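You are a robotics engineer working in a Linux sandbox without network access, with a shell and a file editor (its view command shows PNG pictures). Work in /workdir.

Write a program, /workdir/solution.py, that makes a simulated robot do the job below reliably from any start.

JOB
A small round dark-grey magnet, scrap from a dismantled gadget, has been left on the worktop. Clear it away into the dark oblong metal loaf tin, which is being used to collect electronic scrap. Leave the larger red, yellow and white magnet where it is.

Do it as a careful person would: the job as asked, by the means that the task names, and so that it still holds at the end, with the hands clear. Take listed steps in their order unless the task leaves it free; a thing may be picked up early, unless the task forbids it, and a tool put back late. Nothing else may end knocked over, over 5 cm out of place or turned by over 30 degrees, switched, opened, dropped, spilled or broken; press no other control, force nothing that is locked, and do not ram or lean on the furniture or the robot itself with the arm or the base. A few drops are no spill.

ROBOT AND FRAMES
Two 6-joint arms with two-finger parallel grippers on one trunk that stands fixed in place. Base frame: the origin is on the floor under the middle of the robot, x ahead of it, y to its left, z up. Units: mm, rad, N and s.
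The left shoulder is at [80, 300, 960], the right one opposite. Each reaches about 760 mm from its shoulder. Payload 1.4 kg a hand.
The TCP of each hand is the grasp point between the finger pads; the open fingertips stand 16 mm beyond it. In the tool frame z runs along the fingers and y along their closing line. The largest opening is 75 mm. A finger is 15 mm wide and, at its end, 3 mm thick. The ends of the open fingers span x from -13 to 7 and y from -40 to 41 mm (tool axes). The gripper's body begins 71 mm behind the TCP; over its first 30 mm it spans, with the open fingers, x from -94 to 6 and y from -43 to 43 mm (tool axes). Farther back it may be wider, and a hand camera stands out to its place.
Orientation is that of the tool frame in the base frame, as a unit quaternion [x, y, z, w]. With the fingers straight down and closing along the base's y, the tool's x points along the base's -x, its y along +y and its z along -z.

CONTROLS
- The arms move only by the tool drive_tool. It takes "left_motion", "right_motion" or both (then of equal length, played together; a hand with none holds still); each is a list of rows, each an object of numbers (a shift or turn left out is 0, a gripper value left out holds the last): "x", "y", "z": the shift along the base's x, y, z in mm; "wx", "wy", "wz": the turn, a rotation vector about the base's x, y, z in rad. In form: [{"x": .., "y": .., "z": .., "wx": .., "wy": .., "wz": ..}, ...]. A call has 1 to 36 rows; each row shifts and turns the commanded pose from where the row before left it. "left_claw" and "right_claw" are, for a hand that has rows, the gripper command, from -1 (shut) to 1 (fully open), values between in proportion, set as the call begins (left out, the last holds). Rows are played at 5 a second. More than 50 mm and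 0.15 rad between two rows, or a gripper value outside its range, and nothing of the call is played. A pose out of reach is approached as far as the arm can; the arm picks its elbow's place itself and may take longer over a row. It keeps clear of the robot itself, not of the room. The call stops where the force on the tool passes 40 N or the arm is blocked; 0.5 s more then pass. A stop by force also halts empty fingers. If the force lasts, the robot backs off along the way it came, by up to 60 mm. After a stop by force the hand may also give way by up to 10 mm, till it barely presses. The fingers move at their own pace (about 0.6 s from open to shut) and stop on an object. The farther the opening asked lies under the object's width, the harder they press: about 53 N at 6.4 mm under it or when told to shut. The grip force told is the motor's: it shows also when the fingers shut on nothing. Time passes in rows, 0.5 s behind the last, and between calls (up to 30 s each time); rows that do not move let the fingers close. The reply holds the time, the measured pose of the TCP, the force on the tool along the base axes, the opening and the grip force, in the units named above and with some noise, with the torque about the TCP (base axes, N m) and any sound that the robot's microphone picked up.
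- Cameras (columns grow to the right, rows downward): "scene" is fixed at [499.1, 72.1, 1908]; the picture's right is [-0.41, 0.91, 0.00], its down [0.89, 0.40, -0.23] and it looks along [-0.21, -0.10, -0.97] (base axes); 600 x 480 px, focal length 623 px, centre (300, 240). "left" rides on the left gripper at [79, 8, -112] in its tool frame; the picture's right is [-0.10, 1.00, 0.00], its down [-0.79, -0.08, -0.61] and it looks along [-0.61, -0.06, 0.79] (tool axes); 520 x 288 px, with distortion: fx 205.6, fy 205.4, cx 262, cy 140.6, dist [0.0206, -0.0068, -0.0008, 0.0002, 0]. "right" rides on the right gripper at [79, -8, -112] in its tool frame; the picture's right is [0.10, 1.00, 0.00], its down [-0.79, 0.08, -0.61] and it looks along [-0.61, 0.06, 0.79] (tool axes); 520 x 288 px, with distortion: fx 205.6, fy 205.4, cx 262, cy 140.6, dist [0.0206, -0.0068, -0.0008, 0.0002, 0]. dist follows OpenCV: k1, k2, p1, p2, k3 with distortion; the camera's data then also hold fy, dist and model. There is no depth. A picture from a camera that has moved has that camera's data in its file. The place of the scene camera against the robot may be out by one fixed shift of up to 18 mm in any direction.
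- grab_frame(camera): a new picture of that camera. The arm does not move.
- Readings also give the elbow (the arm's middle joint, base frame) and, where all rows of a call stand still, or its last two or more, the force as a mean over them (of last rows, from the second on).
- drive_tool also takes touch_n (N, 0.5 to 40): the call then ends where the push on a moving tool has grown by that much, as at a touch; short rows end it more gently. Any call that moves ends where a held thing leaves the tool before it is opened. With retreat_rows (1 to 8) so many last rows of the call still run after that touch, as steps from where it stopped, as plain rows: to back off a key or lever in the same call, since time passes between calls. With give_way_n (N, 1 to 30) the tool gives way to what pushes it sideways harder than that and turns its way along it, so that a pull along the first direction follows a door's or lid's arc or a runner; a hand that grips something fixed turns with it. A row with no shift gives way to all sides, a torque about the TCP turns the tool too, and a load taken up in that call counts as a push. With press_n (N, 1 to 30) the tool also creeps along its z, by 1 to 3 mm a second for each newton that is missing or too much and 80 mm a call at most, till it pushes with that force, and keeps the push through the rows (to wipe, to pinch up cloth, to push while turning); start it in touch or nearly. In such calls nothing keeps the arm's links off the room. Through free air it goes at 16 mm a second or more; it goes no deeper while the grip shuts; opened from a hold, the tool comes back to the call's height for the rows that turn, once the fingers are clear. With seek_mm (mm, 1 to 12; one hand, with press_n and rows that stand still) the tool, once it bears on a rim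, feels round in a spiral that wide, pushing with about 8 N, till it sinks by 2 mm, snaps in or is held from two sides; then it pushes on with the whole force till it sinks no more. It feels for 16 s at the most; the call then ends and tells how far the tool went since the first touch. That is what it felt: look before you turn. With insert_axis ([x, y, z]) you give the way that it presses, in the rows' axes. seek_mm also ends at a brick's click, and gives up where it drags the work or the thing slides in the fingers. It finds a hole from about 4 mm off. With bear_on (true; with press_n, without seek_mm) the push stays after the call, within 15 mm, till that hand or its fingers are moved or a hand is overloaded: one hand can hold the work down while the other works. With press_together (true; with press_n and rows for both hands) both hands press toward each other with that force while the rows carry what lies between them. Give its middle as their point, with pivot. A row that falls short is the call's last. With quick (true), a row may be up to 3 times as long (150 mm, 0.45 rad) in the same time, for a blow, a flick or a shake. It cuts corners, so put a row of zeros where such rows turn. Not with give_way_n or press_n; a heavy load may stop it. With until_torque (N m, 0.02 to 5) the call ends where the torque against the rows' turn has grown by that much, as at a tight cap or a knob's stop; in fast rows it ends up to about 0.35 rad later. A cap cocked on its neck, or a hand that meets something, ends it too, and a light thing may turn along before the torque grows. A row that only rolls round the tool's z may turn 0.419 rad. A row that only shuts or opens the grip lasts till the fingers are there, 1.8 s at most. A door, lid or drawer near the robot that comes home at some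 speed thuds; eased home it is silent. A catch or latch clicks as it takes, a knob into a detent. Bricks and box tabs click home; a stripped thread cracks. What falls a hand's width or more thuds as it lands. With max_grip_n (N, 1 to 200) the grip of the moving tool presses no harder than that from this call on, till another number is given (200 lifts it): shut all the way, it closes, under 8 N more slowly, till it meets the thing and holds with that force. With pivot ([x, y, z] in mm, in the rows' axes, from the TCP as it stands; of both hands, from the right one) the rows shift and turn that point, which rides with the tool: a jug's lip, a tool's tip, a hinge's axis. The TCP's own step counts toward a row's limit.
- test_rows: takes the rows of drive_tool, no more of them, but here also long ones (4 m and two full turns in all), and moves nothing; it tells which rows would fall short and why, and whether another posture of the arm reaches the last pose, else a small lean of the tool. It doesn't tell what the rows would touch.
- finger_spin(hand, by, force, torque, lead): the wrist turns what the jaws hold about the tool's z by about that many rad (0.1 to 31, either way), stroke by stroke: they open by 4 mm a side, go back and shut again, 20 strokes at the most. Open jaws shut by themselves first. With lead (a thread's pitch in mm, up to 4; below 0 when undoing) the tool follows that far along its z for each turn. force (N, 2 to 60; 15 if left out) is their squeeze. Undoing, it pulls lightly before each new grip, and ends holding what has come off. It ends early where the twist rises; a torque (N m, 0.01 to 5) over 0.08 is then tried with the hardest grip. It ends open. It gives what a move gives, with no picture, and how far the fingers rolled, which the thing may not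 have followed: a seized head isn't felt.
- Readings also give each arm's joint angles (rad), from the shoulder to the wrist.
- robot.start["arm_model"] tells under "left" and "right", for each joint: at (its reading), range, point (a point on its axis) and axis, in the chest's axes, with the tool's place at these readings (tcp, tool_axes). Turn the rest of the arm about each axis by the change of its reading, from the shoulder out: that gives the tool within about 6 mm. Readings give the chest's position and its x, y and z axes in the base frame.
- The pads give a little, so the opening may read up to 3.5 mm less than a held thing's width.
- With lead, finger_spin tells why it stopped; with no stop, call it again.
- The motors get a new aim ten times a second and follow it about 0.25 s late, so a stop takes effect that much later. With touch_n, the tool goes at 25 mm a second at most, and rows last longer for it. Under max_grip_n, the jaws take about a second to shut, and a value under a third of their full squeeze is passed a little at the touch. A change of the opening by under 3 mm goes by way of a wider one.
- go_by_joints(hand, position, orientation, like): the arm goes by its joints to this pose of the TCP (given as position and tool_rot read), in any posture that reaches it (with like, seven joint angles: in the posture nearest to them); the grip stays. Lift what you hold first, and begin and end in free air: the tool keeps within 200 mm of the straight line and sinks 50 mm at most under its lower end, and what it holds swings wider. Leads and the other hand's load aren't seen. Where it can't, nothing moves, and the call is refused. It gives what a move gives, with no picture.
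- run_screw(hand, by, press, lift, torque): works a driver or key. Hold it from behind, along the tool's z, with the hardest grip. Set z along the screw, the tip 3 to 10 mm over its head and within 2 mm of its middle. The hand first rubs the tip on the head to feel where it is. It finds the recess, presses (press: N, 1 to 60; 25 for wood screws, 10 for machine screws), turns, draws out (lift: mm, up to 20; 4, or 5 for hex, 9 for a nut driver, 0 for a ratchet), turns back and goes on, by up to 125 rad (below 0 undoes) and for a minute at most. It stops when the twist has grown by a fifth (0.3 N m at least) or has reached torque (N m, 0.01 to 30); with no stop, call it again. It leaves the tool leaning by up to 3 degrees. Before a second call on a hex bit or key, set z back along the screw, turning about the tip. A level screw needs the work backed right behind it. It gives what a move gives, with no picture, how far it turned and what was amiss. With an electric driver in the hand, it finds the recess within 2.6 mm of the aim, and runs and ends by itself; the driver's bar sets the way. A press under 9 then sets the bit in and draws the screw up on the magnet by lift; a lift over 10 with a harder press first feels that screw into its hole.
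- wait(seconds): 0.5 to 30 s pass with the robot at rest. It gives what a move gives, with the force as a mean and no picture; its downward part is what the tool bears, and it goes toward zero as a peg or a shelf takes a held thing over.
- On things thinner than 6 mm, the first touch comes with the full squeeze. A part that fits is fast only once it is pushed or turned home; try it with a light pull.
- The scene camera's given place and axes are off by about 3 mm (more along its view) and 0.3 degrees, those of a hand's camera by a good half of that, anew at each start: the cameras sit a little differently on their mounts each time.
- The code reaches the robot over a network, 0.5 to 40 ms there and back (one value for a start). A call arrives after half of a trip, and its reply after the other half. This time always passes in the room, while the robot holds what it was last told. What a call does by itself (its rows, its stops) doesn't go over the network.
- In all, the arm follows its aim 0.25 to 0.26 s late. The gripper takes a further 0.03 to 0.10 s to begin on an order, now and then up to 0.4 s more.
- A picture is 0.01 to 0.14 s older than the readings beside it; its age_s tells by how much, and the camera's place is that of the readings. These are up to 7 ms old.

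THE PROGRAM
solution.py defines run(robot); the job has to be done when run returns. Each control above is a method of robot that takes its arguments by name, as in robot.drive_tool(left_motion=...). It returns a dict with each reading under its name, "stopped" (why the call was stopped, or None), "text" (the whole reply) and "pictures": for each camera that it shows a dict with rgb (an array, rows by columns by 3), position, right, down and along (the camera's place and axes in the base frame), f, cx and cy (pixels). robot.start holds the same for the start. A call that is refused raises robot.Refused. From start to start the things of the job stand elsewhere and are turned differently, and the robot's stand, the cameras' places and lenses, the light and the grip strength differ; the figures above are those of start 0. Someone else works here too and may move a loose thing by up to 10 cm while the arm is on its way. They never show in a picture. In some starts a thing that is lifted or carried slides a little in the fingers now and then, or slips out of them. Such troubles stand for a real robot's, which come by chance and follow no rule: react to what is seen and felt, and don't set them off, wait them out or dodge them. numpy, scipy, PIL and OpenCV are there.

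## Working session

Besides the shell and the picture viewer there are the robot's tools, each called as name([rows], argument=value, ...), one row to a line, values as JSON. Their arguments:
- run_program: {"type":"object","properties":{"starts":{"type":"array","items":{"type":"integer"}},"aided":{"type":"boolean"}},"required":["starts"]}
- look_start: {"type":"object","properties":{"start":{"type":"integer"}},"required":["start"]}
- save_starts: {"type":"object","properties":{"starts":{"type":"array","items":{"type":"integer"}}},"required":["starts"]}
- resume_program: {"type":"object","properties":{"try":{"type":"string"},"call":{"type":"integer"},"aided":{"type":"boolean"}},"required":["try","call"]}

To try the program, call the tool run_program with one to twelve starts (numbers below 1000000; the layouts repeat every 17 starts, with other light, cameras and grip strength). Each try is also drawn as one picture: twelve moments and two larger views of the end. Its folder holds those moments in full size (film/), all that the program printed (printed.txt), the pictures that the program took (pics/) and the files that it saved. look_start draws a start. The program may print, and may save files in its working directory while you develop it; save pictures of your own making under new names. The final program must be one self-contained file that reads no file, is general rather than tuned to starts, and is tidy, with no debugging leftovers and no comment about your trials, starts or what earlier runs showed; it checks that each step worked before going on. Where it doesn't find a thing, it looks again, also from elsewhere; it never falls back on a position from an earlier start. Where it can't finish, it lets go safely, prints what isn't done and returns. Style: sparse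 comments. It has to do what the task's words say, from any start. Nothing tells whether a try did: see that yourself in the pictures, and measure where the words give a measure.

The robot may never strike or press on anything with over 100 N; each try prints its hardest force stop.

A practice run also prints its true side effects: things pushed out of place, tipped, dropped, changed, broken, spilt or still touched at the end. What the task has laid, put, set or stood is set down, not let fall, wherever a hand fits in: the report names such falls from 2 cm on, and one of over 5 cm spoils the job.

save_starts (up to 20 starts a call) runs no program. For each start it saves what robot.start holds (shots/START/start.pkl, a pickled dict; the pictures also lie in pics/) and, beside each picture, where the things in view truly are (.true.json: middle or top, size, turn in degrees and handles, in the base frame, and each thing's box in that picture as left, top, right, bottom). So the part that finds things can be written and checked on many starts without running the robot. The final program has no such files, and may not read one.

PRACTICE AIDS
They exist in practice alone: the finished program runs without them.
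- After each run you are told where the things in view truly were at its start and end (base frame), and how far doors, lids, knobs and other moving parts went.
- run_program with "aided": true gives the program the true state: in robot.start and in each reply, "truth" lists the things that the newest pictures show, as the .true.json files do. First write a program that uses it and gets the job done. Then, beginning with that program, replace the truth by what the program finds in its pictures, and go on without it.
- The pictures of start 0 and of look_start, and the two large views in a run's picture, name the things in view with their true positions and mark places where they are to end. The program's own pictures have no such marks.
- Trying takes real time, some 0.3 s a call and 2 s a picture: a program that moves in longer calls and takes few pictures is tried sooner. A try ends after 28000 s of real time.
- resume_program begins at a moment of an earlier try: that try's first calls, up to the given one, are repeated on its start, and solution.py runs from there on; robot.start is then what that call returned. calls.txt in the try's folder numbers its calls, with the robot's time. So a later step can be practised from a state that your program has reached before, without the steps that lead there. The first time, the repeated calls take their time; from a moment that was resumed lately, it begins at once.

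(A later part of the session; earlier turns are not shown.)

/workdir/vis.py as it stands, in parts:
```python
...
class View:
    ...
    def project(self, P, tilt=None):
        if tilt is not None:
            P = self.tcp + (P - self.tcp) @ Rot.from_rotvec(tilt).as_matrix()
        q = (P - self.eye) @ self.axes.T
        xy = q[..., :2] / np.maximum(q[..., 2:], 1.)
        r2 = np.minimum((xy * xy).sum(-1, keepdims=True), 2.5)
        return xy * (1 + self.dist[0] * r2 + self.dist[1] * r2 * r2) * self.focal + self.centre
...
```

```bash
cd /workdir && ls shots/0 shots/0/pics pics | head -40; cat shots/0/pics/*scene*.true.json | head -c 3000; python3 -c "
import pickle,cv2,numpy as np
ims=[]
for i in range(17):
    s=pickle.load(open(f'shots/{i}/start.pkl','rb'))
    im=s['pictures']['scene']['rgb'][...,::-1].copy();cv2.putText(im,str(i),(5,25),0,0.9,(255,255,255),2);ims.append(im)
cv2.imwrite('m0.png',np.vstack([np.hstack(ims[i:i+3]) for i in (0,3,6)]))
ims.append(ims[0]*0)
cv2.imwrite('m1.png',np.vstack([np.hstack(ims[i:i+3]) for i in (9,12,15)]))
"
```

```text
pics:

shots/0:
pics
start.pkl

shots/0/pics:
000_left.json
000_left.png
000_left.true.json
000_right.json
000_right.png
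000_right.true.json
000_scene.json
000_scene.png
000_scene.true.json
{"time_s": 0.0, "things": [{"name": "fridge magnet", "centre": [388.0, -70.0, 916.0], "size": [22.0, 22.0, 12.0], "yaw": 9.0, "tilt": 0, "foot_top_z": [910.0, 922.0], "box": [244, 279, 257, 292]}, {"name": "loaf tin", "centre": [389.0, 141.0, 945.0], "size": [250.0, 130.0, 70.0], "yaw": 90.0, "tilt": 0, "foot_top_z": [910.0, 980.0], "box": [284, 267, 464, 409]}, {"name": "dish cloth", "centre": [499.0, 509.0, 911.0], "corners": [[355.0, 355.0, 911.0], [657.0, 369.0, 911.0], [649.0, 672.0, 911.0], [347.0, 659.0, 911.0]], "top_z": 912.0, "box": [463, 389, 600, 480]}, {"name": "fridge magnet", "centre": [500.0, -230.0, 916.0], "size": [42.0, 42.0, 12.0], "yaw": -180.0, "tilt": 0, "foot_top_z": [910.0, 922.0], "box": [119, 295, 145, 321]}, {"name": "sponge", "centre": [660.0, 210.0, 926.0], "corners": [[621.0, 173.0, 913.0], [709.0, 188.0, 913.0], [699.0, 247.0, 913.0], [611.0, 232.0, 927.0]], "top_z": 942.0}, {"name": "left top drawer", "centre": [522.0, -585.0, 761.0], "handles": [[287.0, -585.0, 824.0]], "moves": "slides", "axis": [-1.0, 0.0, 0.0], "now": 0.0, "shut_open": [0.0, 420.0], "box": [1, 118, 108, 166]}]}
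```

View /workdir/m0.png

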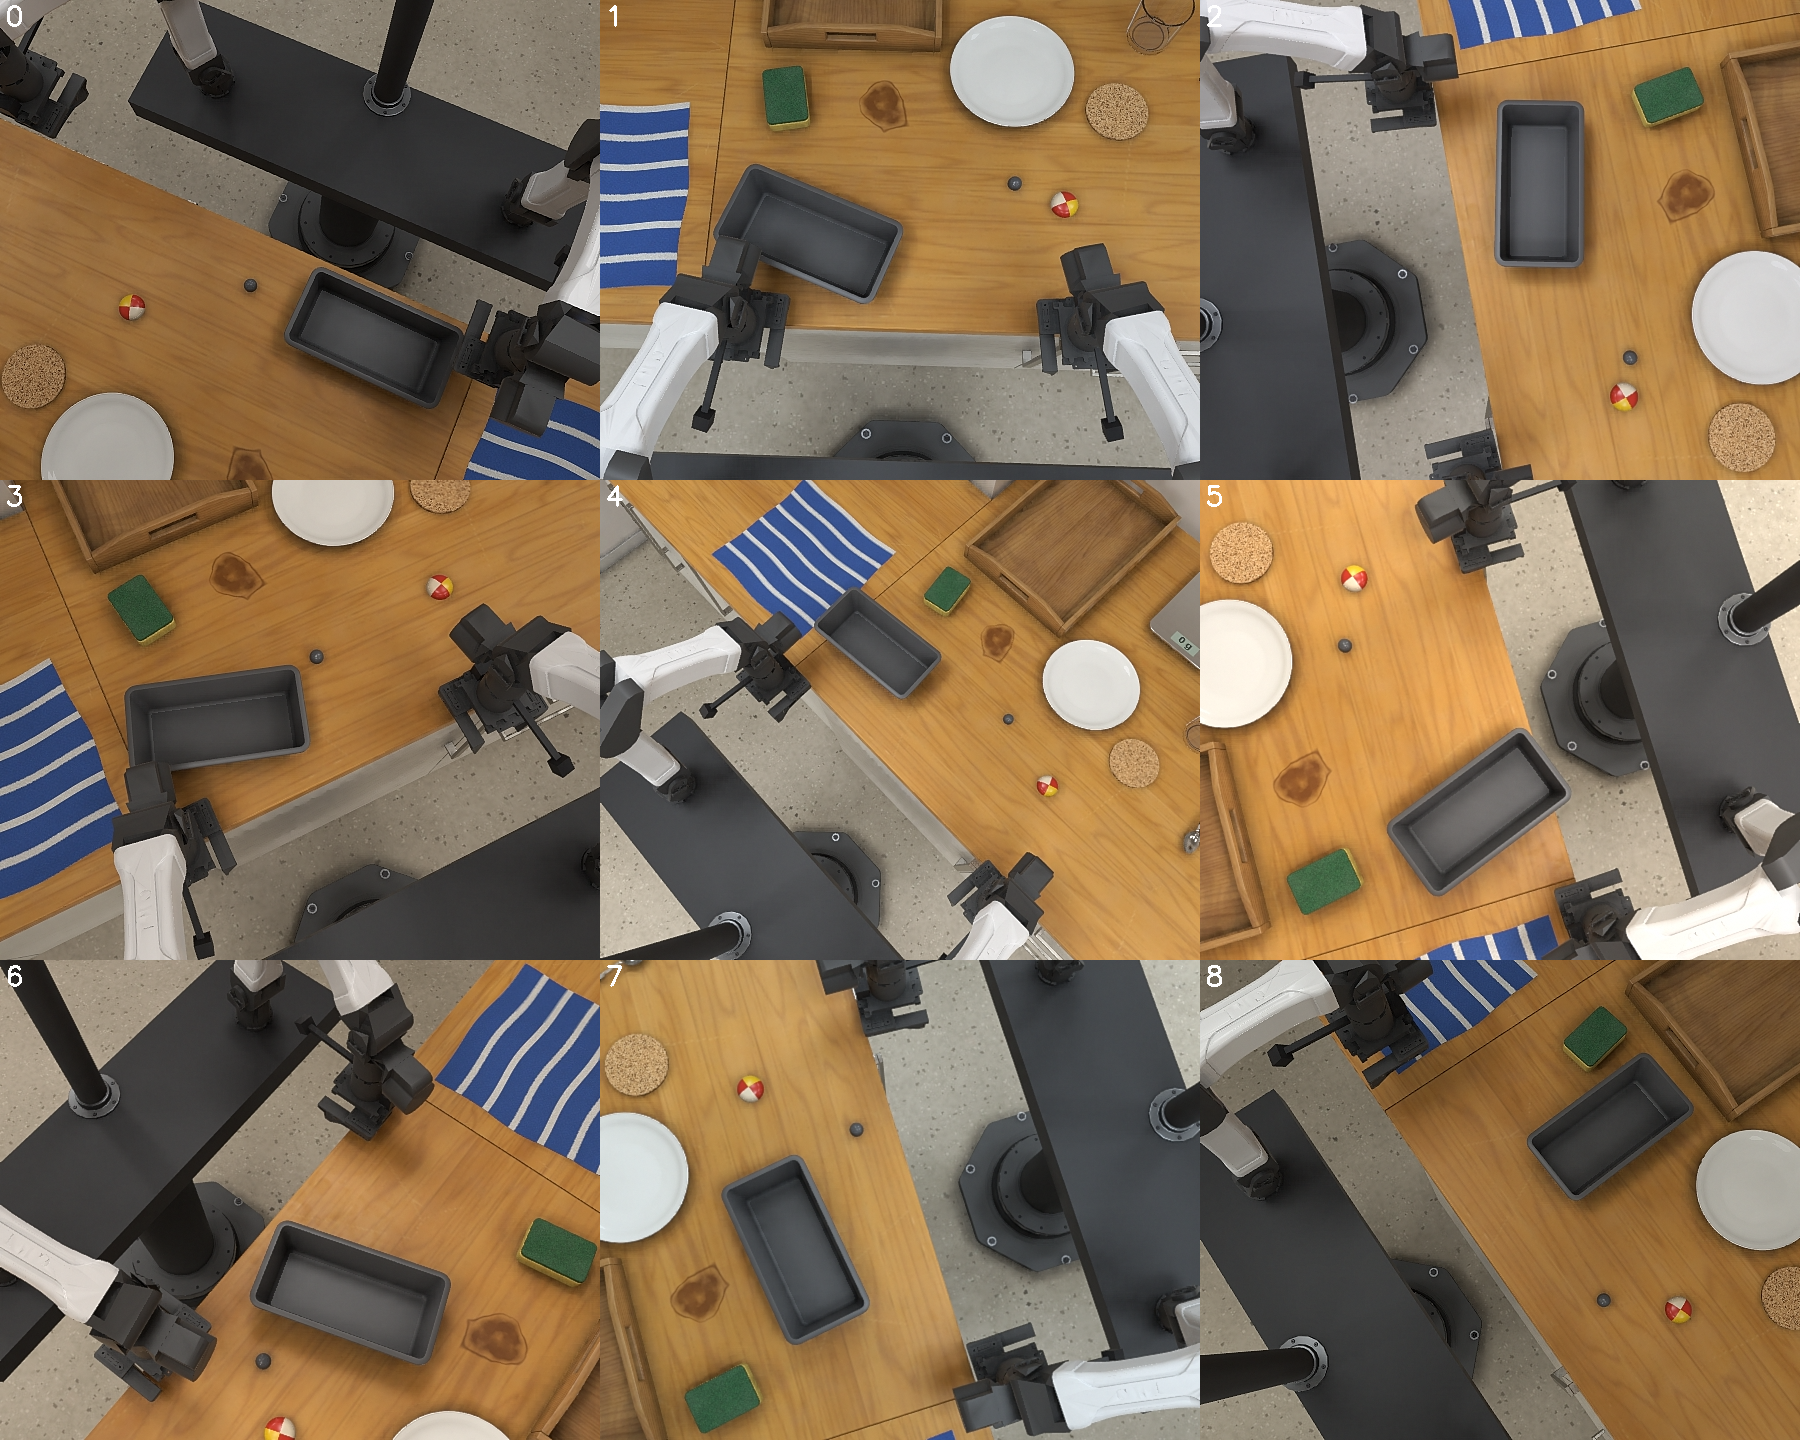

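View /workdir/m1.png

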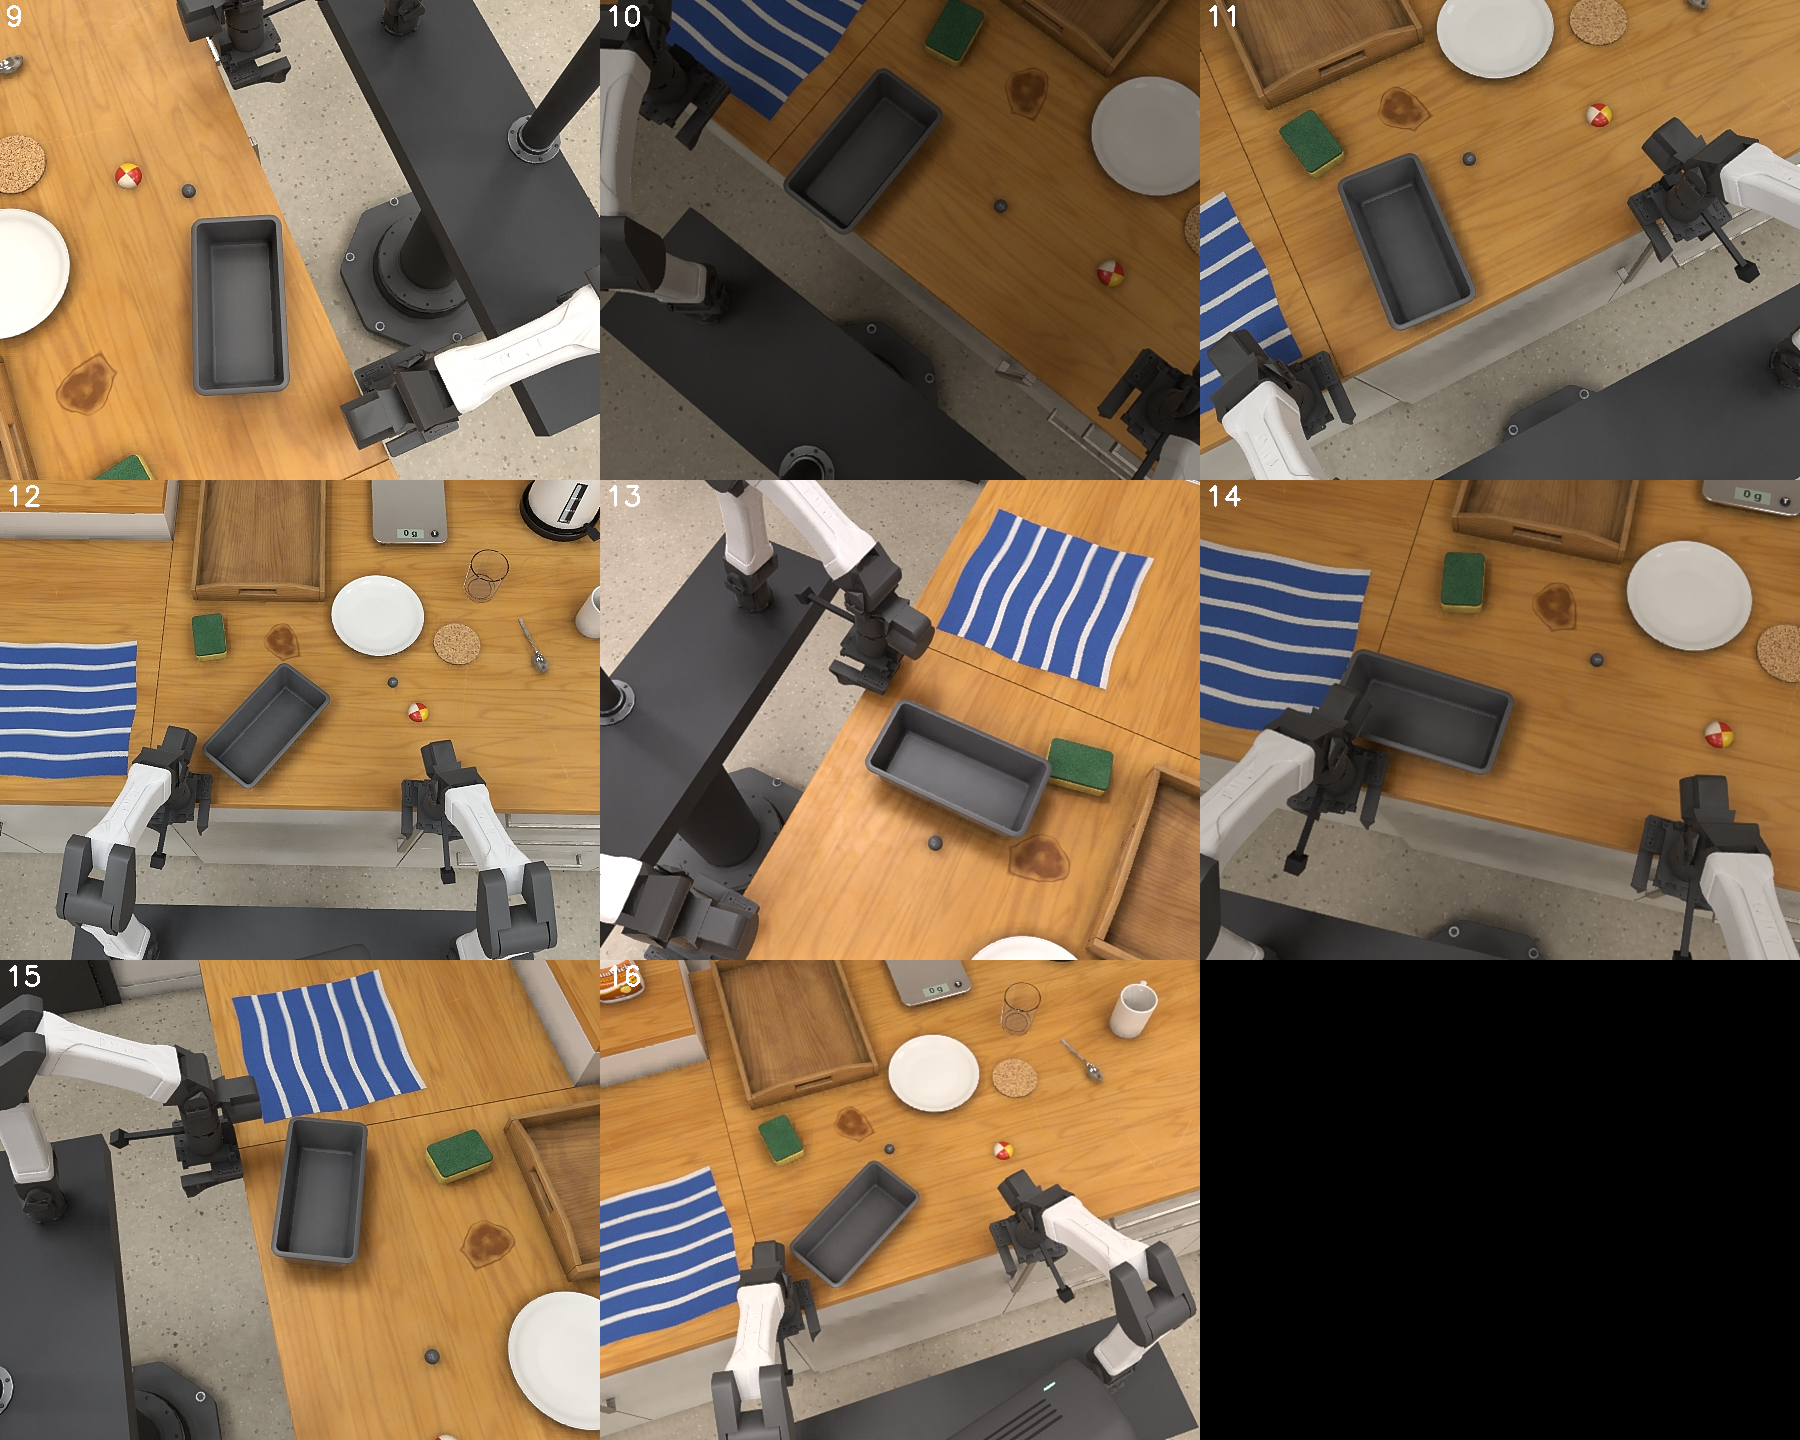

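```bash
cd /workdir && python3 -c "
import pickle,cv2,numpy as np
from vis import *
rows=[]
for d in ['003_start0','003_start1','004_start2','004_start3','004_start5','004_start8']:
    L=pickle.load(open(f'runs/{d}/log.pkl','rb'))
    P={(t,k):(p,r) for t,s,r in L for k,p in r.get('pictures',{}).items()}
    s=L[-2][1]
    p,r=P['end','scene'];v=View(p)
    t=[o for o in r['truth'] if o['name']=='loaf tin'][0]
    u=v.project(np.array(t['centre'])).astype(int)
    im=cv2.copyMakeBorder(p['rgb'],200,200,200,200,0)[u[1]+200-96:u[1]+296,u[0]+200-96:u[0]+296]
    rows.append(np.hstack([cv2.resize(im,(288,288),interpolation=cv2.INTER_CUBIC)]+[P[k,s][0]['rgb'] for k in('open','out','out2')])[...,::-1])
cv2.imwrite('m0.png',np.vstack(rows))
"
```

```text
(no output)
```

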